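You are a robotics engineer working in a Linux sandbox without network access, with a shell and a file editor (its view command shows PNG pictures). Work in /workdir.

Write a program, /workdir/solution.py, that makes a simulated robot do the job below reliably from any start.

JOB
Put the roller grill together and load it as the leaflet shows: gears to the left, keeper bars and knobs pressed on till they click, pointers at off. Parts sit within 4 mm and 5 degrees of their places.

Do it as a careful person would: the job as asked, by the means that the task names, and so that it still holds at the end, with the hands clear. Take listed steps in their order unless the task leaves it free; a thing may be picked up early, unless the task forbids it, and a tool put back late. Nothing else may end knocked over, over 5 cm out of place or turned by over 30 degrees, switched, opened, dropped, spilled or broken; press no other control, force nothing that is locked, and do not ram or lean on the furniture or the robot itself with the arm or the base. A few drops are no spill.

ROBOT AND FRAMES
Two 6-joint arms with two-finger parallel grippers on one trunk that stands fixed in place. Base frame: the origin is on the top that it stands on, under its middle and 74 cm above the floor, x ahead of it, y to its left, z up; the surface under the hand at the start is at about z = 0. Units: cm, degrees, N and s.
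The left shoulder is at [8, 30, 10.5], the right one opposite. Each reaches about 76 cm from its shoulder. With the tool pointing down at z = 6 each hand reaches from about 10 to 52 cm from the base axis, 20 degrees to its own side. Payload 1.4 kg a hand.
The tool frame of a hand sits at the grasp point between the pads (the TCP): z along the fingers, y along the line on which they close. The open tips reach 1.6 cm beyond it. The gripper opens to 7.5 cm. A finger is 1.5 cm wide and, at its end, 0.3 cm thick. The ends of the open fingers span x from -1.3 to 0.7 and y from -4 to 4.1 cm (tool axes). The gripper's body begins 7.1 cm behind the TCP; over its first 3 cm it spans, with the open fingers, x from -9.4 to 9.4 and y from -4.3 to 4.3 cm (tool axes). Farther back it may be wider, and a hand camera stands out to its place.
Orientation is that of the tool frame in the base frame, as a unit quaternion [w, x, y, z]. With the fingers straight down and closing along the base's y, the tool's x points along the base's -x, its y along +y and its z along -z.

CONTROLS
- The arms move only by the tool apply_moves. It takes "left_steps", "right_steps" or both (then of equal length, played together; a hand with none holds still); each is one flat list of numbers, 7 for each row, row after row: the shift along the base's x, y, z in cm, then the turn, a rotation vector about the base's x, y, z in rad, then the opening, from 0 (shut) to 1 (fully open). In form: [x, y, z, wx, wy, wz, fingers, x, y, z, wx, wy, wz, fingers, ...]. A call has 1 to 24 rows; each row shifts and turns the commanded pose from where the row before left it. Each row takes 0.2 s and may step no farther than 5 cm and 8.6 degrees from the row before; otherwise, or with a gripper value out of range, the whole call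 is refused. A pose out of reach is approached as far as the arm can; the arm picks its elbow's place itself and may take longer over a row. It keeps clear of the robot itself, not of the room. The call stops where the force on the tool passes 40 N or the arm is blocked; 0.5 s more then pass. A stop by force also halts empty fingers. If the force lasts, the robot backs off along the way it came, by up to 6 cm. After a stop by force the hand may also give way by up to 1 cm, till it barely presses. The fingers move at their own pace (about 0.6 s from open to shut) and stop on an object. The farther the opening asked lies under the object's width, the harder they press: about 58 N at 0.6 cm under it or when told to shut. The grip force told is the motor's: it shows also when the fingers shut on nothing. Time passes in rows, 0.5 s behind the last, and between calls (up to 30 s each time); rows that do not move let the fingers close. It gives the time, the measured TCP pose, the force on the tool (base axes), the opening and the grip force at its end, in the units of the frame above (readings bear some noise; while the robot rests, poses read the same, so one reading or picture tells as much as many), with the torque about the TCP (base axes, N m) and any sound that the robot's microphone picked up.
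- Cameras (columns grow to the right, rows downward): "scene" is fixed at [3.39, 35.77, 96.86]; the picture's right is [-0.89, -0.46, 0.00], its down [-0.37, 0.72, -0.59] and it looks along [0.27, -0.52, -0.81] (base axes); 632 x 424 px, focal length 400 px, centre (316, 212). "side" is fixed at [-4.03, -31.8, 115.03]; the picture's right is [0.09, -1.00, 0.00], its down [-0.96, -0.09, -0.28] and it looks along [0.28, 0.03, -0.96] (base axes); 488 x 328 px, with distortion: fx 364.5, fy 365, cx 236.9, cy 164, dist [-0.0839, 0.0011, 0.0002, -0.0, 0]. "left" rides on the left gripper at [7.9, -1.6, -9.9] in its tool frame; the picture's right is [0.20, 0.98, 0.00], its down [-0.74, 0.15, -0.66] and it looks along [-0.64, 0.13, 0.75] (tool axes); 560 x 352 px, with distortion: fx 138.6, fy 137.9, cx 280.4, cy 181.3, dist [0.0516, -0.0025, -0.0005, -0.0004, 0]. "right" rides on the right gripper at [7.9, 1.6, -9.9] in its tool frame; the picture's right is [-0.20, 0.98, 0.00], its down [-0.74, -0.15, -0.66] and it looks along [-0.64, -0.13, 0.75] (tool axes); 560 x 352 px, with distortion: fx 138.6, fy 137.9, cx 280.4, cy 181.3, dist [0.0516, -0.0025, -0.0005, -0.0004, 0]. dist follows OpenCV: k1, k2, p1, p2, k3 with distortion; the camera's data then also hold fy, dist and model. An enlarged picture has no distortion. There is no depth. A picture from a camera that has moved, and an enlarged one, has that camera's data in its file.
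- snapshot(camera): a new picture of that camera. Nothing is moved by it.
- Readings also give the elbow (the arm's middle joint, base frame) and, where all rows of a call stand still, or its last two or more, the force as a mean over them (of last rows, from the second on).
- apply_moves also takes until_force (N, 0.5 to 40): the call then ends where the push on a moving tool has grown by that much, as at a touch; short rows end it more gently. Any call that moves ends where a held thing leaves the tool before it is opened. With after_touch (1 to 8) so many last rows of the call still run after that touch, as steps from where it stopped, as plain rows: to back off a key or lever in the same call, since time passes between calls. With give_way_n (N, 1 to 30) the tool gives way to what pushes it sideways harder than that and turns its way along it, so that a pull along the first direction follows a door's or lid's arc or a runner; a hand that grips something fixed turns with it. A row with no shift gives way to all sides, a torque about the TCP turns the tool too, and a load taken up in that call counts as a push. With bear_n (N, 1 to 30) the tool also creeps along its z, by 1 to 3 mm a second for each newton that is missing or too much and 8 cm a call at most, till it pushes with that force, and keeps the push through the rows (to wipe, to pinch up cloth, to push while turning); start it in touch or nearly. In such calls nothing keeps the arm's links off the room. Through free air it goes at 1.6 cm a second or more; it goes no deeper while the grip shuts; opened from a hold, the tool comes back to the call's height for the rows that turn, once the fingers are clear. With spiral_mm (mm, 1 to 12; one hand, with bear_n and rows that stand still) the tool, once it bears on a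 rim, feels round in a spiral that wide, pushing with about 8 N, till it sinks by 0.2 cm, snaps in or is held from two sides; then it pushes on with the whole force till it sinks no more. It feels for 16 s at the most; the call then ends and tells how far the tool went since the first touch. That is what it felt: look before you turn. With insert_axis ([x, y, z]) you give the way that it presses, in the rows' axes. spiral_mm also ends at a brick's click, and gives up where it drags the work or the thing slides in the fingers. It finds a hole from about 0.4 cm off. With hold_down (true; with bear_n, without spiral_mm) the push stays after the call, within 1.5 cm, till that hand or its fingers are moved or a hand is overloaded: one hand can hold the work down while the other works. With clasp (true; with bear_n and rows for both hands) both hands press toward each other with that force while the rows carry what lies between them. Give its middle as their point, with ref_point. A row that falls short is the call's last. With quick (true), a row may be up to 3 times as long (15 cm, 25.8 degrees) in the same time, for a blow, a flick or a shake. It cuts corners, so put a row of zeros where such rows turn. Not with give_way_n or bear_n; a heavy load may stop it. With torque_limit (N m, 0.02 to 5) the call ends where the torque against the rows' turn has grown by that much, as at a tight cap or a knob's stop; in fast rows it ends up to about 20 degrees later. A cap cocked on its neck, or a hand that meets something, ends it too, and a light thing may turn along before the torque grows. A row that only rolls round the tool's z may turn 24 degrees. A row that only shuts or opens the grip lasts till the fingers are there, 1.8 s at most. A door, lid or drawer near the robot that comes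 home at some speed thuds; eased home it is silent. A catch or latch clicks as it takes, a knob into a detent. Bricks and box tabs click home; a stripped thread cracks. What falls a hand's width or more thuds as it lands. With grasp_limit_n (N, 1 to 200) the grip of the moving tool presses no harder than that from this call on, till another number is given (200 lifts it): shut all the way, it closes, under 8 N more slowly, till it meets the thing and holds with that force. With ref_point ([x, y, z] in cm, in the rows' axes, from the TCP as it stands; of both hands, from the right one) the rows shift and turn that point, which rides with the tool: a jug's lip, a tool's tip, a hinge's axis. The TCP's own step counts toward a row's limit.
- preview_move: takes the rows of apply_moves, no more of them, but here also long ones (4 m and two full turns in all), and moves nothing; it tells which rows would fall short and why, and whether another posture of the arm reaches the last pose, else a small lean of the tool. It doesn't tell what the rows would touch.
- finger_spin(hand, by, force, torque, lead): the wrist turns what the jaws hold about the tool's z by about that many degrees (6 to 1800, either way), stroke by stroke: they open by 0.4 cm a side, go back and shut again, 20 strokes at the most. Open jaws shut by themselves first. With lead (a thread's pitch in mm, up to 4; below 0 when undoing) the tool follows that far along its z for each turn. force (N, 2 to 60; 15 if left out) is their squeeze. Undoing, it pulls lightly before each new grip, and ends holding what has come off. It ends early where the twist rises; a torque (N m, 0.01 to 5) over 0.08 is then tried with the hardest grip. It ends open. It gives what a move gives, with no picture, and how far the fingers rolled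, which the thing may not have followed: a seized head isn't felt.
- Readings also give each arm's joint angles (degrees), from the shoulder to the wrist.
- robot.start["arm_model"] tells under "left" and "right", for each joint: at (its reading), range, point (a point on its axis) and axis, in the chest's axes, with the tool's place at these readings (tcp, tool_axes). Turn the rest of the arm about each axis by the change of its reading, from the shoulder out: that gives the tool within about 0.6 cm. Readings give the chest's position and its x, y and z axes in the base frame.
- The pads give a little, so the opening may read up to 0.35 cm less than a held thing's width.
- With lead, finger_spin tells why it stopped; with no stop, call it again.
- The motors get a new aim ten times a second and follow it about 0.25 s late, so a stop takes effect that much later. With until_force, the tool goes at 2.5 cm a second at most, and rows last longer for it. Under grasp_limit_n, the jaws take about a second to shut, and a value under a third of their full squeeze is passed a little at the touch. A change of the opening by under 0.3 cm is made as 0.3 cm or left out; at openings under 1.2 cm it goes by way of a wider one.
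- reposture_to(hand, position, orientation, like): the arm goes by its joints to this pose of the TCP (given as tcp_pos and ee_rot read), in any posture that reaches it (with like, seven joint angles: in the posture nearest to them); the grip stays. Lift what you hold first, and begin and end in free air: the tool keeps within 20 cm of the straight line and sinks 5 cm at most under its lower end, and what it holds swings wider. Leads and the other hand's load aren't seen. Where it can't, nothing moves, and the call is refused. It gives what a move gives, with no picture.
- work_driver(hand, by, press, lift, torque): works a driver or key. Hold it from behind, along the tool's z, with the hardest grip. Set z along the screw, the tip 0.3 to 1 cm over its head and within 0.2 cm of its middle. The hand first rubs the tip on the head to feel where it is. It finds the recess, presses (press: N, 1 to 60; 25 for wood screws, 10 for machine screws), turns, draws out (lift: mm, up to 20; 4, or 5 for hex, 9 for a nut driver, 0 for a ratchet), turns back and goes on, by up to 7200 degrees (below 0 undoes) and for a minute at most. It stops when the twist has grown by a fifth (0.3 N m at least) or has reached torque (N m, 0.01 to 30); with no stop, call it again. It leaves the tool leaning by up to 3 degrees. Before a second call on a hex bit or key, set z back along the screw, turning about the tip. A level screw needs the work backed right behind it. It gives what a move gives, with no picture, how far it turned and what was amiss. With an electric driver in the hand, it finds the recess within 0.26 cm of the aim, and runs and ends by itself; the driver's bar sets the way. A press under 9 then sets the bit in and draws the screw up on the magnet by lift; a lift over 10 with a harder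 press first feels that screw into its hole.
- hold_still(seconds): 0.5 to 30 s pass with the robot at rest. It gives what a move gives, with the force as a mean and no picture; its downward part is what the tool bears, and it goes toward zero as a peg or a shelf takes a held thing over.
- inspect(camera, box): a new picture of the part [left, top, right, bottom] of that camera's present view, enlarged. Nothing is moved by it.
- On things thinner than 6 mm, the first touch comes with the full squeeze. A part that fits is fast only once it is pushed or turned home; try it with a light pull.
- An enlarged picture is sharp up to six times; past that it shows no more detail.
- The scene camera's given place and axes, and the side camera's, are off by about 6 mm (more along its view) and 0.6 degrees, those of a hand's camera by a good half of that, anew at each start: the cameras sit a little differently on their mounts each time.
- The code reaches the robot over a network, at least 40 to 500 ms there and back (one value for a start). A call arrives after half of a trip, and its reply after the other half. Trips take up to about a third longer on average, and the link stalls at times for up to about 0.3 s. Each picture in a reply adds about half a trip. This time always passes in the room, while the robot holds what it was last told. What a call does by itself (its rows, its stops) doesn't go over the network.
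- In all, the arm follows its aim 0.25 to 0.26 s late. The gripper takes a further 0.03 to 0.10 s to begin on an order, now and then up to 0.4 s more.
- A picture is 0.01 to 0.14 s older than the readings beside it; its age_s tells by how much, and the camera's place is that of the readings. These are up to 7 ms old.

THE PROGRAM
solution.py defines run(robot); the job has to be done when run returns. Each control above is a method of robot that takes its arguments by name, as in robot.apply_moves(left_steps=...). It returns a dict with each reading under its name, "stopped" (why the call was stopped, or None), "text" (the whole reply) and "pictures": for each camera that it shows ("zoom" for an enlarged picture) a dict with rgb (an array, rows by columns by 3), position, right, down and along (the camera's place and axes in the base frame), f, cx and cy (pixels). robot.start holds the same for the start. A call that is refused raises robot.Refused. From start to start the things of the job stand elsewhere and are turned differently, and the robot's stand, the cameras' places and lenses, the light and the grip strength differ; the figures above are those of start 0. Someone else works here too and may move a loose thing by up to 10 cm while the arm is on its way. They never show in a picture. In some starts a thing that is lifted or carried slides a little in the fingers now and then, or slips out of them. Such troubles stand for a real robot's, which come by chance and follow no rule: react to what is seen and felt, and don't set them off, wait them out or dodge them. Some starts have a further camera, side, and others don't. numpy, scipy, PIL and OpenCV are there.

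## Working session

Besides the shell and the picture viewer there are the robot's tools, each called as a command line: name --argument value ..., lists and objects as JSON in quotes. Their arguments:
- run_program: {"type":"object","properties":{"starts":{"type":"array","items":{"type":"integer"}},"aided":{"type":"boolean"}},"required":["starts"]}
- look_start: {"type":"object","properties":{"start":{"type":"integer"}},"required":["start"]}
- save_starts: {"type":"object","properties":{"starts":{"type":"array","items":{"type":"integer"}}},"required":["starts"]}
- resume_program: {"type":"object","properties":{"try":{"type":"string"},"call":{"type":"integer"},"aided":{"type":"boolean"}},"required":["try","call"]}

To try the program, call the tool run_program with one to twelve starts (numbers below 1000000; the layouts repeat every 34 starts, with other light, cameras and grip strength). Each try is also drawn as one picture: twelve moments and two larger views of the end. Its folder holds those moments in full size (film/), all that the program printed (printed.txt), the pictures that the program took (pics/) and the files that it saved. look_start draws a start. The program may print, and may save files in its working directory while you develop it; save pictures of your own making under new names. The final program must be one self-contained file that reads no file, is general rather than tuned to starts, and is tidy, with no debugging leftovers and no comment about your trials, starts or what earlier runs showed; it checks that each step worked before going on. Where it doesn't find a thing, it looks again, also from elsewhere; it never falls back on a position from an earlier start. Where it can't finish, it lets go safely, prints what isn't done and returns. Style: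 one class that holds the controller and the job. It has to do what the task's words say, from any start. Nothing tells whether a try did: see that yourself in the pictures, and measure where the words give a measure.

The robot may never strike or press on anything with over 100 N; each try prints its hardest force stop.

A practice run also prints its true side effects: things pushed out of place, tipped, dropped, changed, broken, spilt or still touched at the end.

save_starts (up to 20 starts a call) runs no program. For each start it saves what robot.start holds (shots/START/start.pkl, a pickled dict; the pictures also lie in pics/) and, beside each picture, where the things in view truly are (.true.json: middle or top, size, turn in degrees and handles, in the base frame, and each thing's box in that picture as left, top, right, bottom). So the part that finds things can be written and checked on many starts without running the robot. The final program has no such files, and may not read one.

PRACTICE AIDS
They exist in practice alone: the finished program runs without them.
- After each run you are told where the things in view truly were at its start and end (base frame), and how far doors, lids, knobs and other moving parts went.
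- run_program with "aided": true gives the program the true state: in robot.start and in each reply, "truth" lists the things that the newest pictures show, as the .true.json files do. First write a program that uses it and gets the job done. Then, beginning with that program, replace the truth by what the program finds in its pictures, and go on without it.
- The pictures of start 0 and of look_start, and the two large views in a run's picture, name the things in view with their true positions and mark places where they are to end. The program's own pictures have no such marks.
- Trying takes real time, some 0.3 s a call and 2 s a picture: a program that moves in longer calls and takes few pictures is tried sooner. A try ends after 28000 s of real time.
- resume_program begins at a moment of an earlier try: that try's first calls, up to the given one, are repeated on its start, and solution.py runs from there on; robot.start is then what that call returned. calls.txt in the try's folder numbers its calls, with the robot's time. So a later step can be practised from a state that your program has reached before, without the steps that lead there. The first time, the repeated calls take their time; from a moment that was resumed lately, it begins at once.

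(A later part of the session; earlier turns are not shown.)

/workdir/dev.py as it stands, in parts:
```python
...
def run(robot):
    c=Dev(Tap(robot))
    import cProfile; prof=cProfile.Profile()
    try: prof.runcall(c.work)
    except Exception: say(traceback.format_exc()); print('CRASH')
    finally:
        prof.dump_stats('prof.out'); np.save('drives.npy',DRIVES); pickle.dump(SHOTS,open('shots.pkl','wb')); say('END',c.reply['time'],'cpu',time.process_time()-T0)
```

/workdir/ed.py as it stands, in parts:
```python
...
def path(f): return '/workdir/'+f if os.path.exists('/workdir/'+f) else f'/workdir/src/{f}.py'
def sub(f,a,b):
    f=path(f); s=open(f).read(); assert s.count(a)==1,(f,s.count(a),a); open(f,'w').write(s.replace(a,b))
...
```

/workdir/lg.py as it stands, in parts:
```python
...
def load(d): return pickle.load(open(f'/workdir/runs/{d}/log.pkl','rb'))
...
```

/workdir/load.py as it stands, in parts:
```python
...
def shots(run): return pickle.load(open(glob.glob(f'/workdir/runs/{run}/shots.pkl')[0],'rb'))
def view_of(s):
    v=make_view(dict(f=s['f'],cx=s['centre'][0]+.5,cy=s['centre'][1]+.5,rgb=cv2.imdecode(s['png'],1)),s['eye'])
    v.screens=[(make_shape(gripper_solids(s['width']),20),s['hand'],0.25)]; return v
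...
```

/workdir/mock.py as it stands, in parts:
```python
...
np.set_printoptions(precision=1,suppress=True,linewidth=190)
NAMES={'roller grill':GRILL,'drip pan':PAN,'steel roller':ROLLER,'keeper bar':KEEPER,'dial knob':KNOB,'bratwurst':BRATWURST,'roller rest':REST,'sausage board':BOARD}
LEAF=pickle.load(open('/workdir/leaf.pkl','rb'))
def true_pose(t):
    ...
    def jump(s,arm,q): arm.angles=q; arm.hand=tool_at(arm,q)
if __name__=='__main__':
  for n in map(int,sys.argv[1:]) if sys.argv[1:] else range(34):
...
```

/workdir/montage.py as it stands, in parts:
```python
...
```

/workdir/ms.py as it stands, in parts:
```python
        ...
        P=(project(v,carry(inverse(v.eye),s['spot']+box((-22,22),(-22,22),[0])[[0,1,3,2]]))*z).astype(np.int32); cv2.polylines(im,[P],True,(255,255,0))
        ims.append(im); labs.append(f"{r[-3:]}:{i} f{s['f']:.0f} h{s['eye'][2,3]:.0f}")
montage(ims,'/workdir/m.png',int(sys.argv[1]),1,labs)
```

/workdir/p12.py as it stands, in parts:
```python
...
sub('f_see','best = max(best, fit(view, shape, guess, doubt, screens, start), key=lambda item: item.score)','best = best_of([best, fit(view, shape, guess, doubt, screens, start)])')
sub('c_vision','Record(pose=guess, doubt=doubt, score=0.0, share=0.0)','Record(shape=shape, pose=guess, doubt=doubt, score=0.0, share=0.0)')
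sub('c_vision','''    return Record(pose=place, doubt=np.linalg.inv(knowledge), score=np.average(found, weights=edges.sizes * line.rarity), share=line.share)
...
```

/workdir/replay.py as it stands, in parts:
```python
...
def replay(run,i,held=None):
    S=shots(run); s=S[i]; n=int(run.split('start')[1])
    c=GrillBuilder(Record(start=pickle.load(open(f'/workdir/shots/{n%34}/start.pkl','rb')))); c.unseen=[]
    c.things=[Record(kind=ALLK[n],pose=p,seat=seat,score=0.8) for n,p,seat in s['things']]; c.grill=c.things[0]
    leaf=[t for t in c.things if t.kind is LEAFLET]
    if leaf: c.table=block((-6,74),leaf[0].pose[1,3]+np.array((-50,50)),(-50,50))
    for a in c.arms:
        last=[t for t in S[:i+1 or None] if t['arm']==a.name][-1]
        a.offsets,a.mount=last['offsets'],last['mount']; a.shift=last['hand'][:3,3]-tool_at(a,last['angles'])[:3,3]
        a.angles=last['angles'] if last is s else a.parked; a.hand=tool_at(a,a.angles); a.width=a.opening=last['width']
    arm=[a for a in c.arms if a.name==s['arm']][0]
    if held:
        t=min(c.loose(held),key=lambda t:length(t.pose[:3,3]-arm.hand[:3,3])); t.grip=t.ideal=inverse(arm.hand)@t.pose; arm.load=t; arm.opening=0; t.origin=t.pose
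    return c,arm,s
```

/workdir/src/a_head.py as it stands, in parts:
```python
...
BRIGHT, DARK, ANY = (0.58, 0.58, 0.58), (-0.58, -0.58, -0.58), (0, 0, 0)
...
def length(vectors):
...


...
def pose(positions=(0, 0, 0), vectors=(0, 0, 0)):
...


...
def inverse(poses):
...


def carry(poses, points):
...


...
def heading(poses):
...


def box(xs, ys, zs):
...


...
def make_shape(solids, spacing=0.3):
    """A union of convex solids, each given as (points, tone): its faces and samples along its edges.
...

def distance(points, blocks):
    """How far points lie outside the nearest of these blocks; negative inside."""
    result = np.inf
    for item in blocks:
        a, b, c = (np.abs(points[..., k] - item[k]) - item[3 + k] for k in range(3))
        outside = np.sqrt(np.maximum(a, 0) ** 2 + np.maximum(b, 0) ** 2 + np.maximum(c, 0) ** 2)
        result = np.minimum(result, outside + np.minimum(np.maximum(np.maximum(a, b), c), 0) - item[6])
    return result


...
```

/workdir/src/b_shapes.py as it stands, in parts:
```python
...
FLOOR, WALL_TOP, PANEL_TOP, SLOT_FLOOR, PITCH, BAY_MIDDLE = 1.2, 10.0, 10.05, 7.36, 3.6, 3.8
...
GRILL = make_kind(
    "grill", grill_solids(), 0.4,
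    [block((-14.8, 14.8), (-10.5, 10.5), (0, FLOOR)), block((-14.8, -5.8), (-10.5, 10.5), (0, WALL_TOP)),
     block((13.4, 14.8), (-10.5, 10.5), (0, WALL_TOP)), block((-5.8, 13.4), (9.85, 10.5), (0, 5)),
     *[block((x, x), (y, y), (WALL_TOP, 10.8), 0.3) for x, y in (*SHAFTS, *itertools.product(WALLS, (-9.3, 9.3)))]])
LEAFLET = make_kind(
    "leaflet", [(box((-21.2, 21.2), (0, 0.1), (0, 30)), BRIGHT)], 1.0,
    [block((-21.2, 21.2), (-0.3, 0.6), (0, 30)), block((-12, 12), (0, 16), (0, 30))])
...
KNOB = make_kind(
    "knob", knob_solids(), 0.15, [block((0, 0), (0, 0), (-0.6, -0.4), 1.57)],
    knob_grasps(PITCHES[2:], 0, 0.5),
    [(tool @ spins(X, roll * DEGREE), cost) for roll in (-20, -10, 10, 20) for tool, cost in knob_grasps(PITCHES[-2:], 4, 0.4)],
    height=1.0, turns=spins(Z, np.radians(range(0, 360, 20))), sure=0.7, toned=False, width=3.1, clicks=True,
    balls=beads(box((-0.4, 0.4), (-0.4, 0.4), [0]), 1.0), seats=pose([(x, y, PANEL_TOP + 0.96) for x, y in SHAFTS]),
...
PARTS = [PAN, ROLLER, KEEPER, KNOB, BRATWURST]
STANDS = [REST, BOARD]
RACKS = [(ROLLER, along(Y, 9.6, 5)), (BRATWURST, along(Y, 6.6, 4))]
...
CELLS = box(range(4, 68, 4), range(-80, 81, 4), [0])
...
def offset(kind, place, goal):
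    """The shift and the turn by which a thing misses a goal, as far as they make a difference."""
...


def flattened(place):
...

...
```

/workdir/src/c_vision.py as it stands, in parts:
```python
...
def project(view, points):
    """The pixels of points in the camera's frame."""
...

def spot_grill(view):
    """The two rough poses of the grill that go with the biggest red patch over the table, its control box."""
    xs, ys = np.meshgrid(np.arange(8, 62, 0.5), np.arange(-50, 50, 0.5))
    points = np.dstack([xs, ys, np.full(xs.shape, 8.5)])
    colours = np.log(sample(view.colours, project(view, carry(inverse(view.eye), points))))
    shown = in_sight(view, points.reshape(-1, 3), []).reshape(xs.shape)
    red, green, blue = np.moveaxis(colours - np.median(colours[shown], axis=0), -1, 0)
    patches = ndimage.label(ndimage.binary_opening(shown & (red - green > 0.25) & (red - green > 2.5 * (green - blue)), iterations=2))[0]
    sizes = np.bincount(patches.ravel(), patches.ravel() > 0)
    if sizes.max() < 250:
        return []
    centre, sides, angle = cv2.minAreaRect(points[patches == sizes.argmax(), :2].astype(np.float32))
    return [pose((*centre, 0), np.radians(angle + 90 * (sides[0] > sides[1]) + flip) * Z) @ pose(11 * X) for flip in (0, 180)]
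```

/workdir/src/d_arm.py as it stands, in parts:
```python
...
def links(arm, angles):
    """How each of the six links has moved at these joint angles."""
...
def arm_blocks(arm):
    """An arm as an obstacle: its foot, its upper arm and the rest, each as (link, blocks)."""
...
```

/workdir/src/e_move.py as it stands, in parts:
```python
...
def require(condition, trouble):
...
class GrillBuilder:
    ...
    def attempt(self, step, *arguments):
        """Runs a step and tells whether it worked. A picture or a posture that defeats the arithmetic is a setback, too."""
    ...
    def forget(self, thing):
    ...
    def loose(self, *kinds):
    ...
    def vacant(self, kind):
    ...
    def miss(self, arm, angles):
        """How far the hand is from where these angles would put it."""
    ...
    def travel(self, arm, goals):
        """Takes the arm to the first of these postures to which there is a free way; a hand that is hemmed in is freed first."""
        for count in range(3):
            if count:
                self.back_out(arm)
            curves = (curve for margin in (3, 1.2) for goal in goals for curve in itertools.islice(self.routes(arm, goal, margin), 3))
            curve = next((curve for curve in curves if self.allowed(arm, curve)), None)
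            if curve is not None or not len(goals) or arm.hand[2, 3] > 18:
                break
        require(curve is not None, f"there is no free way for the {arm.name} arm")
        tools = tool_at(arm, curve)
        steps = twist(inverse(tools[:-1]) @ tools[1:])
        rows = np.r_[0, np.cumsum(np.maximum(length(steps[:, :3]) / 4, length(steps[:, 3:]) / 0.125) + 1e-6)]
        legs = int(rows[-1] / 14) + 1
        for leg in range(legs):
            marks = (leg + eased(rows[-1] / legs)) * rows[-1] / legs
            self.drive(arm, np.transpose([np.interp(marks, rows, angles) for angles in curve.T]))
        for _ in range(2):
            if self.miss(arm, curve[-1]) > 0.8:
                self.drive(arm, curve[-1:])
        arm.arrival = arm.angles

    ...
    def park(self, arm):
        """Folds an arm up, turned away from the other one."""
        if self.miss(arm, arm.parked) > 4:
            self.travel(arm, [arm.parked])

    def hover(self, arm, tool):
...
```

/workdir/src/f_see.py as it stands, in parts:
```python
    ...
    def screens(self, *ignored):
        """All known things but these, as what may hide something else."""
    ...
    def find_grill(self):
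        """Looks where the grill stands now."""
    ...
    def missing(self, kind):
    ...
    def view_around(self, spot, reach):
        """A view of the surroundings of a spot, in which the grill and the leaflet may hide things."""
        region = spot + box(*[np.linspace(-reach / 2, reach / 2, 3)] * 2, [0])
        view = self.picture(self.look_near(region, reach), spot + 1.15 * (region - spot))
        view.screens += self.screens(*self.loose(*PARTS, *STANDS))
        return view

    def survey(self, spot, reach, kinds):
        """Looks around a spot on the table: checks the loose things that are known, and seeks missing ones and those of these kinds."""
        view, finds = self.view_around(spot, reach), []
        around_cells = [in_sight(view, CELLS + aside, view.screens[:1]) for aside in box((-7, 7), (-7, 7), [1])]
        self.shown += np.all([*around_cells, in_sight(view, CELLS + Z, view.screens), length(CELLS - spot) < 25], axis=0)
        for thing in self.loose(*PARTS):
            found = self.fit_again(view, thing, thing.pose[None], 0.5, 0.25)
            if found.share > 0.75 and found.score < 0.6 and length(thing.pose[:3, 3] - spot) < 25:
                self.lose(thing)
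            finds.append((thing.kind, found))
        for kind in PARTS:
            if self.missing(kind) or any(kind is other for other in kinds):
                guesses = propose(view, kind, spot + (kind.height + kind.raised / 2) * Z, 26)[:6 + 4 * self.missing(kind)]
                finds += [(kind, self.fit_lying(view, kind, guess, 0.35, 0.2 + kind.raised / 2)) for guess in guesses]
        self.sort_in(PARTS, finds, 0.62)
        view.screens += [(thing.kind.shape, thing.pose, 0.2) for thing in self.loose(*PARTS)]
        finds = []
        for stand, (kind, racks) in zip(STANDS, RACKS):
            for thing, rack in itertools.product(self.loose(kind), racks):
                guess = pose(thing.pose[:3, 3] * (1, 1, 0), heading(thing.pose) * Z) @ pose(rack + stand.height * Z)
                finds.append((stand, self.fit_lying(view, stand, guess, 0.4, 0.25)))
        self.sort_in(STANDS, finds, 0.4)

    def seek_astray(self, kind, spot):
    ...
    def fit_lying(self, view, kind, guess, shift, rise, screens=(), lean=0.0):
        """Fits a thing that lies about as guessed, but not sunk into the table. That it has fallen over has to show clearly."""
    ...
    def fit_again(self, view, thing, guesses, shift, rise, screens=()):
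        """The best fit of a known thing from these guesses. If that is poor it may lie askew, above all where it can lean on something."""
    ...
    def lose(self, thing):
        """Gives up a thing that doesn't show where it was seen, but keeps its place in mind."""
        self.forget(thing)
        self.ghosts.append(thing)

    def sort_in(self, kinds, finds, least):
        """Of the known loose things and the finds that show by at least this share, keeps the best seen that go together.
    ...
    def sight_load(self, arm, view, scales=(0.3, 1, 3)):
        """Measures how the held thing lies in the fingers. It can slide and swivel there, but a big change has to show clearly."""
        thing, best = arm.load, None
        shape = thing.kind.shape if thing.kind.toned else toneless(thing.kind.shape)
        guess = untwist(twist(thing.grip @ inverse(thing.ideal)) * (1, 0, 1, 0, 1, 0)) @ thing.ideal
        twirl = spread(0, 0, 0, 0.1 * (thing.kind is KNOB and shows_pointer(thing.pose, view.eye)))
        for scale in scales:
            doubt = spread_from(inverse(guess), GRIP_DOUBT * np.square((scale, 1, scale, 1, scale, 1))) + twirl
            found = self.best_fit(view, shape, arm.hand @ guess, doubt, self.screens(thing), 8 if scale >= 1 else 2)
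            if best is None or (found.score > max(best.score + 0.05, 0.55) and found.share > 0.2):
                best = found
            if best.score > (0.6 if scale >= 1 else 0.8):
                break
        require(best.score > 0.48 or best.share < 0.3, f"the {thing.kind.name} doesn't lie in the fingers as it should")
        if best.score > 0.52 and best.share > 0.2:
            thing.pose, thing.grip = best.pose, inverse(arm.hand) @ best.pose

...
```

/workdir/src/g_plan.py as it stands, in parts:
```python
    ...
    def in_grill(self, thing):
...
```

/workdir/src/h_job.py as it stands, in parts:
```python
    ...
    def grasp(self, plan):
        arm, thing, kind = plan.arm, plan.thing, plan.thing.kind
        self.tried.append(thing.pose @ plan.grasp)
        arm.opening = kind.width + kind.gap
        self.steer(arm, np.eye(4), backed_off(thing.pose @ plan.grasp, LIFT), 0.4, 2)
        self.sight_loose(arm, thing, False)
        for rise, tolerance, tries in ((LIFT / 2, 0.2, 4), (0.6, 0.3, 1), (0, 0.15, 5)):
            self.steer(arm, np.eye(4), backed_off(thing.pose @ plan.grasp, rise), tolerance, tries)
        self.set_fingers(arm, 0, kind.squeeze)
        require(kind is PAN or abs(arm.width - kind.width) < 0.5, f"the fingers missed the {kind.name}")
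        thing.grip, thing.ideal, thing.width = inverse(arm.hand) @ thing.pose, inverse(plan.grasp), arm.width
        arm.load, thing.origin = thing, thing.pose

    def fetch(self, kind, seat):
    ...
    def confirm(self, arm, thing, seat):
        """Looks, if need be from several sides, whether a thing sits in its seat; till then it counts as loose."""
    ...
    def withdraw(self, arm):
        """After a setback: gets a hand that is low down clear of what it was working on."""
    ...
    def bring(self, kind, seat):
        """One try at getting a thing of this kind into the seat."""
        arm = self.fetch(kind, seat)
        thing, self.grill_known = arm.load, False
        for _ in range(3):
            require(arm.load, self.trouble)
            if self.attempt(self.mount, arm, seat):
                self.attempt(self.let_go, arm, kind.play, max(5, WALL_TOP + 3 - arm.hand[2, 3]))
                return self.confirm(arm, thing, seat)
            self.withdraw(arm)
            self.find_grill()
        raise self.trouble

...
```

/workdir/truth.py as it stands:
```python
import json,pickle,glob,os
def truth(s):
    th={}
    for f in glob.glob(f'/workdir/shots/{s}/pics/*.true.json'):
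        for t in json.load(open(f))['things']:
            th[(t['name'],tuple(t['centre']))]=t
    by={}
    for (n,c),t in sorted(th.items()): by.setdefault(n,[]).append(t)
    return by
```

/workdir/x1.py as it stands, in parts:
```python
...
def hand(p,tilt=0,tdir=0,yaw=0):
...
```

```bash
cd /workdir && cat ed.py && cat > p26.py <<'E'
from ed import *
sub('f_see','''            if best is None or (found.score > max(best.score + 0.05, 0.55) and found.share > 0.2):
                best = found
''','''            best = best or found
            margin = 0.04 + 0.06 * min(length((found.pose - best.pose)[:3, 3]), 1.3)
            if found.score > max(best.score + margin, 0.55) and found.share > 0.2:
                best = found
''')
sub('h_job','''        for _ in range(3):
            require(arm.load, self.trouble)
            if self.attempt(self.mount, arm, seat):
                self.attempt(self.let_go, arm, kind.play, max(5, WALL_TOP + 3 - arm.hand[2, 3]))
                return self.confirm(arm, thing, seat)
            self.withdraw(arm)
            self.find_grill()
''','''        for count in range(3):
            require(arm.load, self.trouble)
            if self.attempt(self.mount, arm, seat):
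                self.attempt(self.let_go, arm, kind.play, max(5, WALL_TOP + 3 - arm.hand[2, 3]))
                return self.confirm(arm, thing, seat)
            self.withdraw(arm)
            seen, self.grill_known = self.grill_known, False
            if count or not seen:
                self.find_grill()
''')
E
python p26.py; time python t85.py 054_start431:19,20,21 054_start417:20,27 054_start415:26,29 054_start420:19,27
```

```text
import os
def path(f): return '/workdir/'+f if os.path.exists('/workdir/'+f) else f'/workdir/src/{f}.py'
def sub(f,a,b):
    f=path(f); s=open(f).read(); assert s.count(a)==1,(f,s.count(a),a); open(f,'w').write(s.replace(a,b))
def cut(f,a,b,new):
    """replace from marker a up to (not including) marker b"""
    f=path(f); s=open(f).read(); i=s.index(a); j=s.index(b,i+1) if b else len(s); open(f,'w').write(s[:i]+new+s[j:])
431 19 163 true 0.79/0.58 #9flip 0.65/0.70 dz-0.5 #25 0.79/0.57 dz-0.7 | true 0.76/0.55 | true 0.72/0.84 | true 0.70/1.00 #0 0.67/1.00 dz-0.1
431 20 164 true 0.76/1.00 #2 0.78/1.00 dz0.4 #13flip 0.64/1.00 dz-0.3 | true 0.79/1.00 #0 0.68/1.00 dz0.1 #4flip 0.57/1.00 dz-0.3 | true 0.73/0.69 | true 0.77/0.66 | true 0.73/1.00 #3 0.64/0.98 dz-0.8 #5flip 0.61/1.00 dz-0.9
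431 21 117 true 0.77/1.00 #1 0.77/1.00 dz0.2 #6flip 0.65/1.00 dz0.6 | true 0.78/0.78 | true 0.76/1.00 #0 0.69/1.00 dz-1.2 | true 0.75/0.84 | true 0.70/0.63
417 20 169 true 0.77/1.00 #0 0.78/1.00 dz0.1 #4flip 0.67/1.00 dz0.7 | true 0.80/0.64 | true 0.60/1.00 #5flip 0.65/1.00 dz-0.0 | true 0.69/1.00 #2 0.62/1.00 dz0.2 #6flip 0.65/1.00 dz0.3 | true 0.68/1.00 #3 0.67/1.00 dz-1.3
417 27 136 true 0.79/0.88 #6 0.79/0.86 dz0.4 #8flip 0.58/0.95 dz0.5 | true 0.81/1.00 #1 0.81/1.00 dz0.1 #5flip 0.52/1.00 dz-1.6 | true 0.77/1.00 #3 0.64/1.00 dz-0.4 #4flip 0.57/1.00 dz-1.1 | true 0.74/0.66 #7 0.65/0.79 dz-0.7 | true 0.76/0.59 #32 0.66/0.59 dz-1.0
415 26 125 true 0.81/0.42 | true 0.77/0.70 | true 0.84/0.85 #2 0.83/0.85 dz0.1 #3flip 0.67/0.96 dz0.1 | true 0.82/0.51 | true 0.79/1.00 #0 0.66/1.00 dz-0.9 #1flip 0.51/1.00 dz-1.7
415 29 139 true 0.79/1.00 #1 0.68/1.00 dz-0.1 #3flip 0.62/1.00 dz-0.1 | true 0.82/1.00 #0 0.66/1.00 dz-0.1 #2flip 0.59/1.00 dz-1.3
420 19 165 true 0.76/0.84 #23flip 0.63/0.83 dz0.1 | true 0.78/0.95 #4 0.68/0.95 dz-1.6 #14flip 0.64/0.95 dz-0.0 | true 0.68/1.00 #0 0.68/1.00 dz-0.7 #7flip 0.62/1.00 dz-1.2 | true 0.70/1.00 #1 0.59/1.00 dz-0.3 #8flip 0.58/1.00 dz0.0
420 27 142 true 0.81/0.62 #1flip 0.60/0.75 dz0.7 #12 0.58/0.63 dz-1.1 | true 0.79/0.57 #16 0.78/0.58 dz-0.2 | true 0.83/0.53 | true 0.76/0.77 #0 0.76/0.77 dz-0.3 | true 0.77/0.78 #2 0.66/0.78 dz-0.5
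real	0m14.430s
user	0m13.914s
sys	0m0.448s
```

```bash
cd /workdir && for r in runs/05[034]_*; do echo -n "${r:6:2}/${r: -3}: "; grep "survey" $r/log.txt | awk '{print $(NF-6),$(NF-5),$(NF-4),$(NF-3),$(NF-2)}' | tr -d '[], ' | tr '\n' ' ' | cut -c1-150; echo; done
```

```text
50/375: 15023 05020 02000 01000 01000 01000 00000 

50/376: 05024 05020 02000 01000 01000 01000 01000 01000 01000 01000 01000 00000 00000 

50/377: 05024 05020 03000 02000 02000 02000 02000 02000 02000 01000 01000 01000 01000 01000 00000 

50/379: 05024 05020 02000 00000 00000 

50/380: 05023 05020 02000 01000 01000 01000 00000 00000 

50/381: 05023 05020 05000 01000 01000 01000 01000 01000 01000 01000 01000 01000 00000 

50/386: 05124 05020 01000 00000 00000 

50/387: 15124 05120 03100 00100 00000 00000 00100 00100 00000 

50/391: 05023 05020 04000 02000 02000 02000 02000 02000 02000 00000 00000 

50/394: 05023 05020 01000 01000 00000 

50/395: 04023 04020 02000 00000 01000 01000 01000 01000 01000 01000 00000 00000 

50/396: 05024 05020 05010 02010 02010 02010 02010 02010 02010 02010 02000 02000 02000 02000 02000 02000 02000 02000 02000 02000 02000 00000 

53/397: 05024 05020 02000 00000 

53/398: 05124 05120 02100 01100 00100 00100 00100 00100 00000 00000 

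53/399: 05024 05020 01000 00000 00000 00000 00000 

53/402: 05124 05020 03000 00000 

53/406: 05024 05020 01000 00000 

53/407: 05023 05020 02000 00000 00000 

53/408: 05023 05020 04000 00000 00000 

53/409: 05023 05020 02000 01000 00000 00000 

53/410: 05024 05020 03000 00000 

53/411: 05024 05020 03000 02000 02000 01000 01000 01000 01000 01000 01000 01000 00000 01000 01000 01000 01000 01000 01000 01000 01000 00000 00000 00000 

53/412: 05024 05020 02000 00000 

53/413: 05024 05020 03000 01000 00000 00000 

54/414: 05023 05020 03000 00000 

54/415: 05023 05020 03000 01000 01000 01000 01000 01000 01000 01000 01000 01000 01000 01000 01000 01000 01000 01000 00000 

54/416: 05024 05020 04000 00000 00000 

54/417: 05122 05120 05100 04100 04100 04100 04100 04000 03000 03000 02000 02000 02000 01000 01100 01100 01100 01100 01100 01100 01100 01100 01100 00100 00100 

54/418: 15023 15020 12000 11000 11000 01000 01000 01000 01000 01000 01000 01000 01000 01000 01000 00000 01000 01000 01000 01000 01000 01000 01000 01000 01000 

54/420: 15024 05020 04000 01000 01000 01000 01000 01000 01000 01000 01000 01000 01000 01000 01000 00000 00000 

54/421: 05024 05020 01000 00000 

54/422: 05122 05120 03100 02100 02100 02100 01100 01000 01000 01000 01000 01000 01000 01000 01000 01000 01000 01000 01000 01000 01000 01000 01000 01000 01000 

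54/423: 05023 05020 03000 02000 02000 02000 02000 02000 01000 01000 01000 01000 01000 01000 11001 01001 01001 00001 00001 00001 00001 10001 00000 

54/424: 05124 05020 01000 00000 00000 

54/431: 05023 05020 05000 03000 04000 04000 04000 04000 03000 03000 03000 03000 03000 03000 02000 

54/439: 05124 05120 03100 01100 01100 01100 00100 00100 00100 00100 00000 00000 00000 
```

```bash
cd /workdir && head -30 mock.py && cat > t87.py <<'E'
from replay import *
import glob,os,multiprocessing as mp
np.set_printoptions(precision=2,suppress=True,linewidth=190)
NM={'drip pan':'drip pan','roller':'steel roller','keeper bar':'keeper bar','knob':'dial knob','bratwurst':'bratwurst'}
ONLY=os.environ.get('ONLY'); NS=int(os.environ.get('NS',4))
if os.environ.get('PATCH'): exec(open(os.environ['PATCH']).read())
def one(run):
    S=shots(run); idx=[]
    for i,s in enumerate(S):
        if s['tag']=='survey': idx.append(i)
        elif idx: break
    c,arm,s=replay(run,idx[0]); n=int(run.split('start')[1])%34; c.things=[t for t in c.things if t.kind in (GRILL,LEAFLET)]
    if ONLY: c.vacant=lambda kind:list(kind.seats) if kind.name[:4] in ONLY else []
    tr=truth(n); G=c.grill.pose@inverse(true_pose(tr['roller grill'][0])); t0=time.process_time()
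    for k,i in enumerate(idx[:NS]):
        v=view_of(S[i]); v.screens+=c.screens(*c.loose(*PARTS,*STANDS)); c.view_around=lambda *a:v
        c.survey(S[i]['spot'],38,[p for p in PARTS if c.vacant(p)] if k<4 else [])
    res=[]
    for kind in PARTS:
        T=[G@true_pose(t) for t in tr[NM[kind.name]]]; good=rough=bad=0
        for t in c.loose(kind):
            e=min((offset(kind,t.pose,g) for g in T),key=lambda e:length(e[:3]))
            if length(e[:3])<1.0 and (abs(e[5])<0.1 or kind is KNOB): good+=1
            elif length(e[:3])<2.5: rough+=1
            else: bad+=1
        res.append((good,rough,bad,c.missing(kind)))
    return run,np.array(res),len(c.loose(*STANDS)),time.process_time()-t0
if __name__=='__main__':
    runs=sorted(os.path.basename(d) for p in sys.argv[1:] for d in glob.glob(f'runs/{p}*'))
    with mp.Pool(2) as P: R=P.map(one,runs,1)
    print(' '.join(f"{r[-3:]}:"+'/'.join(k.name[:2]+''.join(map(str,a)) for k,a in zip(PARTS,x) if a[1:].any()) for r,x,_,_ in R if x[:,1:].any()))
    print('good rough bad missing',*[f'{k.name[:4]}{a}' for k,a in zip(PARTS,sum(x for _,x,_,_ in R))],'stands',sum(r[2] for r in R),'cpu',np.mean([r[3] for r in R]).round(1))
E
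time ONLY=roll python t87.py 050 053 054
```

```text
import os; os.environ["OMP_NUM_THREADS"]=os.environ["OPENBLAS_NUM_THREADS"]="1"
import pickle,glob,time,sys
exec(''.join(open(_f).read() for _f in sorted(glob.glob('/workdir/src/[a-y]_*.py'))))
from truth import truth
np.set_printoptions(precision=1,suppress=True,linewidth=190)
NAMES={'roller grill':GRILL,'drip pan':PAN,'steel roller':ROLLER,'keeper bar':KEEPER,'dial knob':KNOB,'bratwurst':BRATWURST,'roller rest':REST,'sausage board':BOARD}
LEAF=pickle.load(open('/workdir/leaf.pkl','rb'))
def true_pose(t):
    c=np.array(t['centre'],float)
    if t['name']=='roller grill': c[2]=0
    if t['name'] in('roller rest','sausage board'): c[2]=0.33
    return pose(c,Z*np.radians(t['yaw']))
class Mock(GrillBuilder):
    def __init__(s,n):
        super().__init__(Record(start=pickle.load(open(f'/workdir/shots/{n}/start.pkl','rb'))))
        tr=truth(n); s.unseen=[]
        s.things=[make_thing(NAMES[k],true_pose(t)) for k,v in tr.items() for t in v if k in NAMES]
        s.grill=[t for t in s.things if t.kind is GRILL][0]
        for stand,part,h in((BOARD,BRATWURST,2),(REST,ROLLER,2.5)):
            up=[t.pose for t in s.loose(part) if t.pose[2,3]>h]
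            if not s.loose(stand) and up: s.things.append(make_thing(stand,pose(np.mean([p[:3,3] for p in up],0)*(1,1,0)+0.33*Z,heading(up[0])*Z)))
        x,y,a=LEAF[n]; s.things.append(make_thing(LEAFLET,pose((x,y,0),Z*np.radians(a))@spins(X,-30*DEGREE))); s.table=block((-6,74),(y+s.grill.pose[1,3])/2+np.array([-50,50]),(-50,50))
        for arm in s.arms: s.jump(arm,arm.parked)
    def jump(s,arm,q): arm.angles=q; arm.hand=tool_at(arm,q)
if __name__=='__main__':
  for n in map(int,sys.argv[1:]) if sys.argv[1:] else range(34):
    c=Mock(n); out=[]; t0=time.time()
    for kind in PARTS:
        o=kind.name[:2]+':'
        for seat in kind.seats:
375:ro4001 376:ro4001 377:ro3002 380:ro3101 381:ro2201 391:ro3002 394:ro2201 395:ro3110 396:ro3101 398:ro0401 409:ro4001 410:ro4100 411:ro1202 413:ro3101 414:ro4100 415:ro4010 416:ro4100 417:ro1004 418:ro4010 420:ro4001 422:ro3002 423:ro0302 424:ro2300 431:ro1022 439:ro4001
good rough bad missing drip[0 0 0 0] roll[125  23   5  27] keep[0 0 0 0] knob[0 0 0 0] brat[0 0 0 0] stands 31 cpu 9.1
real	2m51.212s
user	5m28.327s
sys	0m2.724s
```

```bash
cd /workdir && cp -r src old/src_1830 && cat > p27.py <<'E'
from ed import *
sub('f_see','''                finds += [(kind, self.fit_lying(view, kind, guess, 0.35, 0.2 + kind.raised / 2)) for guess in guesses]
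        self.sort_in(PARTS, finds, 0.62)
        view.screens += [(thing.kind.shape, thing.pose, 0.2) for thing in self.loose(*PARTS)]
        finds = []
        for stand, (kind, racks) in zip(STANDS, RACKS):
            for thing, rack in itertools.product(self.loose(kind), racks):
                guess = pose(thing.pose[:3, 3] * (1, 1, 0), heading(thing.pose) * Z) @ pose(rack + stand.height * Z)
                finds.append((stand, self.fit_lying(view, stand, guess, 0.4, 0.25)))
        self.sort_in(STANDS, finds, 0.4)
''','''                guesses = [seen_at(view, guess, height) for guess in guesses for height in {kind.height, kind.height + kind.raised}]
                finds += [(kind, self.fit_lying(view, kind, guess, 0.35, 0.25)) for guess in guesses]
        self.sort_in(PARTS, finds, 0.62)
        for stand, (kind, racks) in zip(STANDS, RACKS):
            self.survey_stand(view, stand, kind, racks)

    def survey_stand(self, view, stand, kind, racks):
        """Seeks a stand under the known things of its kind, and then more of these things in its racks."""
        screens = [(thing.kind.shape, thing.pose, 0.2) for thing in self.loose(*PARTS)]
        guesses = [flattened(thing.pose) @ pose(rack) for thing in self.loose(kind) for rack in racks]
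        guesses = [pose((stand.height - guess[2, 3]) * Z) @ guess for guess in guesses]
        self.sort_in([stand], [(stand, self.fit_lying(view, stand, guess, 0.4, 0.25, screens)) for guess in guesses], 0.4)
        for thing in self.loose(stand):
            guesses = thing.pose @ pose(racks + (kind.height + kind.raised - stand.height) * Z)[:, None] @ kind.turns
            self.sort_in([kind], [(kind, self.fit_lying(view, kind, guess, 0.3, 0.15)) for guess in guesses.reshape(-1, 4, 4)], 0.5)
''')
sub('c_vision','''def spot_grill(view):''','''def seen_at(view, place, height):
    """A pose after it has slid along the line of sight to this height."""
    ray = place[:3, 3] - view.eye[:3, 3]
    return pose(ray * (height - place[2, 3]) / ray[2]) @ place


def spot_grill(view):''')
E
python p27.py; time ONLY=roll python t87.py 050 053 054
```

```text
377:ro4010 380:ro4100 381:ro4100 394:ro2201 395:ro4010 396:ro2201 398:ro1301 406:ro4100 409:ro4001 411:ro3200 413:ro4001 414:ro4001 417:ro3200 418:ro4010 420:ro4100 422:ro4100 423:ro1400 424:ro0500 431:ro2012 439:ro4001
good rough bad missing drip[0 0 0 0] roll[142  25   4   9] keep[0 0 0 0] knob[0 0 0 0] brat[0 0 0 0] stands 34 cpu 13.4
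real	4m12.193s
user	8m5.869s
sys	0m2.653s
```

```bash
cd /workdir && sed -i 's/^            elif length(e\[:3\])<2.5: rough+=1/            elif length(e[:3])<2.5: rough+=1; VERB and print(run[-3:],kind.name[:4],"rough",e[:3].round(1),round(np.degrees(e[5])),round(t.score,2),"z",t.pose[2,3].round(1))/; s/^            else: bad+=1/            else: bad+=1; VERB and print(run[-3:],kind.name[:4],"BAD",t.pose[:3,3].round(1),round(np.degrees(heading(t.pose))),round(t.score,2),"near",e[:3].round(1))/; s/^ONLY=/VERB=os.environ.get("VERB"); ONLY=/' t87.py && time VERB=1 ONLY=roll python t87.py 050_start377 050_start395 054_start418 054_start431 050_start394 050_start396 053_start398 054_start423 054_start424
```

```text
394 roll rough [-0.4 -1.  -0.3] -1 0.77 z 2.4
394 roll rough [-0.4 -1.2  0. ] 0 0.77 z 2.7
395 roll BAD [ 25.7 -54.1   2.7] 179 0.69 near [70.8 11.4  1.3]
398 roll rough [-0.5 -0.7 -0.7] 0 0.78 z 2.0
398 roll rough [-0.5 -0.8 -0.7] 0 0.77 z 2.0
398 roll rough [-0.5 -0.8 -0.7] 0 0.75 z 2.0
423 roll rough [-0.8 -0.7 -0.3] 0 0.78 z 2.4
423 roll rough [-0.8 -0.7 -0.2] 0 0.76 z 2.5
423 roll rough [-0.8 -0.7 -0.3] 0 0.76 z 2.4
423 roll rough [ 0.2 -1.1  0.1] -3 0.68 z 2.8
431 roll BAD [ 25.6 -54.7   1.4] 173 0.69 near [76.1 13.  -0. ]
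377 roll BAD [ 32.5 -62.3   1.3] 178 0.68 near [-69.2  -2.9  -0.1]
396 roll rough [-0.2 -1.  -0.3] 0 0.74 z 2.4
396 roll rough [-0.2 -1.  -0.1] -1 0.71 z 2.6
418 roll BAD [ 22.3 -45.9   1.2] 172 0.68 near [-65.5  -4.7  -0.2]
424 roll rough [-0.4 -1.2  0.1] 0 0.82 z 2.8
424 roll rough [-0.4 -1.  -0.2] 0 0.81 z 2.5
424 roll rough [0.1 1.2 0.2] 0 0.8 z 1.6
424 roll rough [-0.7 -0.7 -0. ] 0 0.78 z 2.7
424 roll rough [-0.3 -1.1 -0.1] 0 0.77 z 2.6
377:ro4010 394:ro2201 395:ro4010 396:ro2201 398:ro1301 418:ro4010 423:ro1400 424:ro0500 431:ro2012
good rough bad missing drip[0 0 0 0] roll[20 16  4  5] keep[0 0 0 0] knob[0 0 0 0] brat[0 0 0 0] stands 8 cpu 10.1
real	0m49.800s
user	1m32.214s
sys	0m0.634s
```

```bash
cd /workdir && time VERB=1 python t87.py 053 054 | grep -v rough.\\[
```

```text
398:ro1301/ke1001/kn1100/br3100 399:ke1100/br3100 402:br2200 406:ro4100 407:br3100 408:br2200 409:ro4001/br2200 411:ro3200 413:ro4001/br2200 414:ro4001 415:br3100 416:kn1100/br3100 417:ro3200/ke1001 418:dr0001/ro4001/ke1100/br2200 420:ke1100/br2200 422:dr0100/ro4100/ke0101/br0400 423:ro1400/kn1100/br2200 424:ro0500/kn1100/br2200 431:ro2003 439:ro4001/ke1001/br0400
good rough bad missing drip[22  1  0  1] roll[93 18  0  9] keep[40  4  0  4] knob[44  4  0  0] brat[67 29  0  0] stands 47 cpu 24.2
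real	5m3.252s
user	9m42.256s
sys	0m1.562s
```

```bash
cd /workdir && grep -n "keep\[" runs/054_start417/log.txt | cut -c1-60 | head -5; grep "survey\|PLAN\|SETBACK" runs/054_start417/log.txt | sed -n 18,50p | cut -c1-110; python sv2.py 2 1 054_start417:92,165
```

```text
38:[139] FOUND roll[27.3 25.8 2.8 -96]0.81 knob[53.5 31.2 0.
305:[437] FOUND knob[53.5 31.2 0.9 -113]0.83 knob[60.1 38.7 
313:[481] FOUND knob[60.7 38.4 1 -22]0.84 knob[53.5 31.2 0.9
319:[501] FOUND knob[60.7 38.4 1 -22]0.84 knob[53.5 31.2 0.9
327:[547] FOUND knob[60.7 38.4 1 -22]0.84 keep[28.2 -46.3 0.
[246] PLAN roller left 1.39 [27.6 26.4 2.9 -95]
[288] PLAN roller left 0.92 [41.6 25 1.9 -95]
[292] PLAN roller left 0.96 [42 25.1 2.9 -95]
[333] PLAN roller left 11.04 [14.2 30.1 1.6 -98] relay [11 11.4 1.4 -18]
[338] PLAN roller left 11.87 [13.8 29.5 1.4 81] relay [14 -0.6 1.4 -99]
[358] PLAN roller right 0.15 [14.2 -0.8 1.9 -98]
[366] PLAN roller right 4.46 [13.9 -0.8 1.9 82] relay [20 -32.6 1.4 -118]
[387] PLAN roller right 0.18 [20.2 -32.6 1.8 -118]
[427] SETBACK in bring : it can't be found @ fetch approach plan plan
[437] survey v92 [20 -33 0] missing [0, 1, 1, 0, 0, 0, 0]
[451] survey v96 [52 -44 0] missing [0, 1, 1, 0, 0, 0, 0]
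[459] survey v97 [52 24 0] missing [0, 1, 1, 0, 0, 0, 0]
[462] survey v98 [16 12 0] missing [0, 1, 1, 0, 0, 0, 0]
[469] survey v99 [52 -28 0] missing [0, 1, 1, 0, 0, 0, 0]
[475] survey v100 [24 44 0] missing [0, 1, 1, 0, 0, 0, 0]
[481] survey v101 [24 -32 0] missing [0, 1, 1, 0, 0, 0, 0]
[490] SETBACK in bring : it can't be found @ fetch approach plan plan
[501] survey v106 [20 -33 0] missing [0, 1, 1, 0, 0, 0, 0]
[522] survey v110 [52 40 0] missing [0, 1, 1, 0, 0, 0, 0]
[525] survey v111 [44 20 0] missing [0, 0, 1, 0, 0, 0, 0]
[532] survey v112 [16 -48 0] missing [0, 0, 1, 0, 0, 0, 0]
[537] survey v113 [48 -32 0] missing [0, 0, 1, 0, 0, 0, 0]
[543] survey v114 [16 44 0] missing [0, 0, 1, 0, 0, 0, 0]
[547] survey v115 [12 8 0] missing [0, 0, 1, 0, 0, 0, 0]
[547] PLAN roller left 0.55 [37.3 25.8 2.7 -95]
[591] PLAN keeper bar right 0.65 [28.2 -46.3 0.9 95]
[631] SETBACK in bring : it can't be found @ fetch approach plan plan
[638] survey v137 [28 -46 0] missing [0, 0, 1, 0, 0, 0, 0]
[654] survey v141 [24 28 0] missing [0, 0, 1, 0, 0, 0, 0]
[660] survey v142 [52 -44 0] missing [0, 0, 1, 0, 0, 0, 0]
[663] survey v143 [16 -12 0] missing [0, 0, 1, 0, 0, 0, 0]
[668] survey v144 [48 40 0] missing [0, 0, 1, 0, 0, 0, 0]
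[674] survey v145 [32 -32 0] missing [0, 0, 1, 0, 0, 0, 0]
```

View /workdir/m.png

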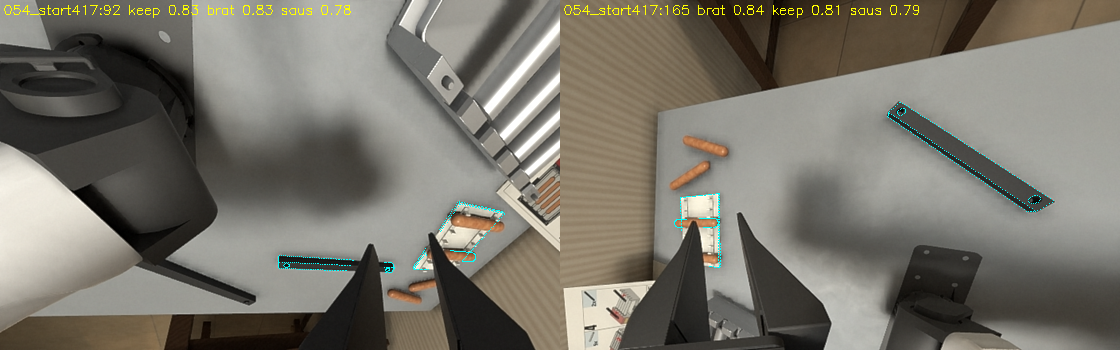

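```bash
cd /workdir && cat > p28.py <<'E'
from ed import *
sub('a_head','''def distance(points, blocks):''','''def block_shape(item):
    halves = item[3:6] + item[6]
    return make_shape([(box(*zip(item[:3] - halves, item[:3] + halves)), ANY)], 20)


def distance(points, blocks):''')
sub('f_see','''in which the grill and the leaflet may hide things."""''','''in which the grill, the leaflet and the arms may hide things."""''')
sub('f_see','''        view.screens += self.screens(*self.loose(*PARTS, *STANDS))
''','''        view.screens += self.screens(*self.loose(*PARTS, *STANDS))
        view.screens += [(block_shape(item), links(arm, arm.angles)[link], -0.7) for arm in self.arms for link, (item,) in arm_blocks(arm)[:3]]
''')
sub('f_see','''but keeps its place in mind."""
        self.forget(thing)
        self.ghosts.append(thing)
''','''but keeps its place in mind as one to survey again."""
        self.forget(thing)
        self.ghosts.append(thing)
        self.shown[length(CELLS - thing.pose[:3, 3]) < 10] = -1
''')
sub('e_move','''        """Folds an arm up, turned away from the other one."""
        if self.miss(arm, arm.parked) > 4:
            self.travel(arm, [arm.parked])
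''','''        """Folds an arm up, turned away from the other one. With a load it waits over the table, where it took that up."""
        postures = [arm.load.waiting, arm.parked] if arm.load else [arm.parked]
        if all(self.miss(arm, posture) > 4 for posture in postures):
            self.travel(arm, postures)
''')
sub('h_job','''        arm.load, thing.origin = thing, thing.pose
''','''        arm.load, thing.origin, thing.waiting = thing, thing.pose, arm.parked if self.in_grill(thing) else arm.arrival
''')
sub('replay.py','t.origin=t.pose','t.origin=t.pose; t.waiting=arm.parked')
E
python p28.py; cat > t88.py <<'E'
from replay import *
c,arm,s=replay('054_start417',92); v=view_of(s); c.look_near=lambda *a:arm; c.picture=lambda *a:v
v=c.view_around(s['spot'],38)
for t in c.loose(*PARTS):
    f=c.fit_again(v,t,t.pose[None],0.5,0.25); print(t.kind.name,t.pose[:3,3].round(),round(f.score,2),round(f.share,2))
from load import overlay
im=None
for sh,p,g in v.screens[-6:]:
    sh2=make_shape([(sh.corners,ANY)],0.5); l=carry(inverse(v.eye)@p,sh2.points); l=l[l[:,2]>1]
    im=np.ascontiguousarray((v.colours-25).astype(np.uint8)[:,:,::-1]) if im is None else im
    for u in project(v,l).astype(int):
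        if 0<=u[0]<im.shape[1] and 0<=u[1]<im.shape[0]: im[u[1],u[0]]=(0,255,0)
cv2.imwrite('m.png',im)
E
python t88.py
```

```text
knob [53. 31.  1.] 0.0 0.0
knob [60. 39.  1.] 0.0 0.0
keeper bar [  7. -53.   1.] 0.83 0.28
keeper bar [ 28. -46.   1.] 0.84 0.76
bratwurst [ 54. -49.   1.] 0.83 0.5
bratwurst [ 49. -56.   1.] 0.84 0.97
bratwurst [ 48. -29.   2.] 0.83 1.0
bratwurst [ 50. -38.   2.] 0.83 0.46
```

View /workdir/m.png

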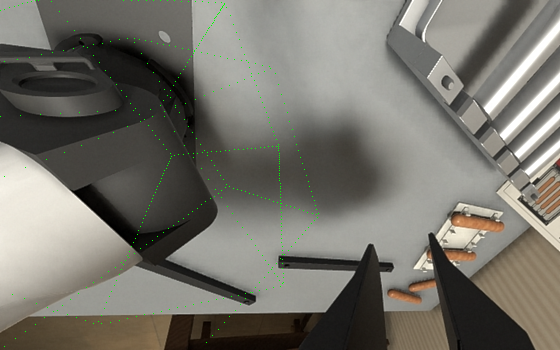

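```bash
cd /workdir && sed -i 's/links(arm, arm.angles)\[link\], -0.7)/links(arm, arm.angles)[link], -1.3)/' src/f_see.py && cat t81.py | head -40; for r in runs/054_*; do echo -n "${r: -3}: "; grep "PLAN drip\|CHECK drip" $r/log.txt | awk '/PLAN/{a=$5} /CHECK/{printf "%s %s %s %s | ", a,$5,$6,$10}'; echo; done
```

```text
import glob,re,numpy as np,sys,pickle
np.set_printoptions(precision=2,suppress=True,linewidth=200)
for name in('drip pan','bratwurst'):
    rows=[]
    for f in sorted(sum([glob.glob(f'runs/{r}_*/log.txt') for r in sys.argv[1:]],[])):
        last=None;arm=0;n=0
        for l in open(f):
            m=re.search(r'PLAN .* (left|right) ',l)
            if m: arm=m[1]=='right'
            m=re.search(r' seat \[(.*)\]',l)
            if m: last=np.array(m[1].split(),float)
            m=re.search(f'CHECK {name} '+r'\[(.*)\]',l)
            if m and last is not None: rows.append(np.r_[last,np.array(m[1].split(),float),arm,min(n,3)]); last=None; n+=1
    r=np.array(rows); d=r[:,6:9]-r[:,:3]
    print(name,len(r),'last',r[:,:6].mean(0),r[:,:6].std(0),'\n check',r[:,6:8].mean(0),r[:,6:8].std(0),'drift',d.mean(0),d.std(0))
    for a in (0,1):
        for n in range(4):
            s=(r[:,12]==a)&(r[:,13]==n)
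            if s.sum()>3: print('  arm',a,'seat',n,s.sum(),'last',r[s,:3].mean(0),r[s,:3].std(0),'drift',d[s,:2].mean(0),d[s,:2].std(0))
    for k in (0,1):
        A=np.c_[np.ones(len(r)),r[:,:6]]; c=np.linalg.lstsq(A,r[:,6+k],rcond=None)[0]; print('  regress',k,c,(A@c-r[:,6+k]).std().round(3))
414: right [-0.03 0.11 -0.5] | 
415: right [-0.02 0.16 0.2] | 
416: right [-0.07 0.04 -0.1] | right [0.08 0.26 -0.6] | right [-0.08 0.09 -0.2] | 
417: right [-0.08 0.07 0.3] | 
418: right [-0 0.07 0.1] | 
420: right [-0.09 0.06 -0.2] | 
421: right [-0.1 0.07 0.4] | 
422: left [-0.09 0.25 0.7] | left [0.06 0.33 0.4] | left [0.08 0.11 0.5] | left [0.2 0.29 0.3] | left [-0.01 0.27 0.8] | left [-0.16 0.45 0.2] | left [-0.13 0.17 -1.5] | left [-0.09 0.42 -0.2] | left [0.15 -0 0.3] | left [0.14 -0.1 0.2] | left [0.38 0.09 -0.2] | 
423: right [-0.05 0.22 -0.6] | right [-0.28 0.32 0] | right [-0.01 0.25 -0.6] | right [-0.22 0.1 -0.1] | right [-0.16 0.33 0.1] | right [-0.19 0.11 -0.1] | right [-0.16 0.31 -0.1] | right [0.03 -0.05 -0.3] | right [-0.04 -0.12 -0.1] | 
424: right [0.02 0.17 -0.2] | right [0.05 0.3 -0.5] | right [0.02 0.26 -0.3] | 
431: right [-0.02 0.12 -0.6] | 
439: left [-0.01 0.07 0.4] | 
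```

```bash
cd /workdir && cat t80.py | cut -c1-220 | head -40; python t80.py | tail -30; ls runs/054_start422; cat runs/054_start422/printed.txt | head
```

```text
import numpy as np,sys
np.set_printoptions(precision=2,suppress=True,linewidth=200)
# grill x y yaw | pan | 4 bratwursts | 2 keepers | 2 knobs
D={397:"31.9 -9.8 -82 31.3 -13.4 27.1 -14.3 34.2 -13.3 37.8 -12.9 30.6 -13.7 30.9 -3.4 34.0 -23.8 26.1 0.4 35.6 1.9",
398:"36.7 -9.0 -94 35.6 -12.7 34.7 -12.6 41.9 -13.3 31.1 -12.4 38.3 -12.9 35.8 -23.1 37.1 -2.5 33.3 2.2 42.8 1.6",
399:"32.2 -19.6 -86 31.4 -23.4 37.8 -22.9 34.2 -22.9 30.6 -23.5 27.0 -23.7 31.8 -13.1 33.1 -33.7 27.3 -8.9 36.9 -8.3",
402:"39.5 6.8 -89 38.6 3.0 37.7 3.2 34.1 3.0 41.3 3.1 45.0 3.1 39.7 -7.3 39.3 13.3 35.0 17.7 44.6 17.9",
406:"38.3 -19.8 -84 37.6 -23.4 44.0 -22.9 33.2 -24.0 40.5 -23.4 36.9 -23.8 37.6 -13.3 39.7 -33.8 33.0 -9.3 42.6 -8.3",
407:"34.4 -7.7 -89 33.6 -11.4 32.7 -11.4 29.0 -11.5 36.3 -11.3 39.9 -11.4 34.7 -21.8 34.3 -1.2 30.0 3.3 39.6 3.4",
408:"33.8 -18.8 -89 33.2 -22.5 35.6 -22.3 32.1 -22.5 39.2 -22.4 28.4 -22.6 33.6 -12.3 34.0 -32.9 39.0 -7.7 29.4 -7.9",
409:"34.4 1.0 -96 33.2 -2.7 32.2 -2.4 35.8 -3.0 28.6 -2.0 39.3 -3.4 32.8 -13.0 35.1 7.5 41.0 11.4 31.5 12.4",
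410:"37.1 0.0 -95 35.9 -3.7 38.6 -3.9 31.4 -3.4 35.0 -3.6 42.2 -4.4 36.0 -14.0 37.7 6.5 43.4 10.5 33.8 11.3",
411:"35.7 -18.5 -91 34.9 -22.1 33.9 -22.2 30.2 -22.1 41.0 -22.3 37.4 -22.2 35.8 -12.0 35.5 -32.6 41.3 -7.6 31.7 -7.4",
412:"37.2 -4.1 -98 35.8 -7.6 38.5 -8.0 31.2 -7.0 34.8 -7.8 42.0 -8.7 35.2 -18.0 38.1 2.4 44.1 6.1 34.6 7.4",
413:"39.2 -9.4 -92 38.3 -13.1 40.9 -13.2 44.5 -13.4 37.3 -13.2 33.7 -12.8 38.8 -23.5 39.3 -2.9 44.9 1.5 35.3 1.7"}
P=[];B=[]
for k,s in D.items():
    v=np.array(s.split(),float); g=v[0]+1j*v[1]; p=v[3::2]+1j*v[4::2]; l=(p-g)*np.exp(-1j*np.radians(v[2]))
    ref=np.array([0,-6.5,14.1,-11+5.4j,-11-4.2j]); got=np.r_[0,l[5:]]; want=ref[abs(got[:,None]-ref).argmin(1)]
    r=np.exp(-1j*np.angle(((got-got.mean())*np.conj(want-want.mean())).sum())); l=(l-got.mean())*r+want.mean()
    b=l[1:5]; b=b[np.argsort(-b.imag)]-3.8-1j*np.array([5.4,1.8,-1.8,-5.4]); P.append(l[0]-3.8); B+=list(b)
    print(k,'pan',np.array([P[-1].real,P[-1].imag]),'brat x',b.real)
P=np.array(P);B=np.array(B);print(P.mean(),P.real.std(),P.imag.std(),B.mean(),B.real.std(),B.imag.std())
397 pan [-0.35 -1.12] brat x [ 0.13 -0.02 -0.16 -0.09]
398 pan [-0.05 -0.87] brat x [ 0.13 -0.03 -0.09 -0.06]
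399 pan [-0.07 -1.04] brat x [-0.16 -0.39 -0.02 -0.05]
402 pan [-0.02 -0.92] brat x [ 0.01 -0.07 -0.24 -0.11]
406 pan [-0.28 -1.05] brat x [-0.13  0.01  0.05 -0.12]
407 pan [-0.1  -0.88] brat x [ 0.02 -0.15 -0.12 -0.09]
408 pan [-0.11 -0.63] brat x [-0.11 -0.27 -0.13 -0.1 ]
409 pan [ 0.04 -0.77] brat x [ 0.05  0.04 -0.15 -0.14]
410 pan [-0.   -0.92] brat x [ 0.18 -0.02 -0.03  0.06]
411 pan [-0.18 -0.75] brat x [-0.08 -0.12 -0.07 -0.11]
412 pan [-0.1  -0.88] brat x [ 0.12 -0.08  0.24 -0.04]
413 pan [-0.07 -0.78] brat x [ 0.06 -0.04  0.06 -0.25]
(-0.10870163991478657-0.8861351718769239j) 0.107758758922442 0.13383629532107738 (-0.05579362814418741-0.00930921325291989j) 0.11691749896148215 0.04166060883851594
calls.txt
drives.npy
film
film.png
log.txt
pics
printed.txt
prof.out
shots.pkl
solution.py
```

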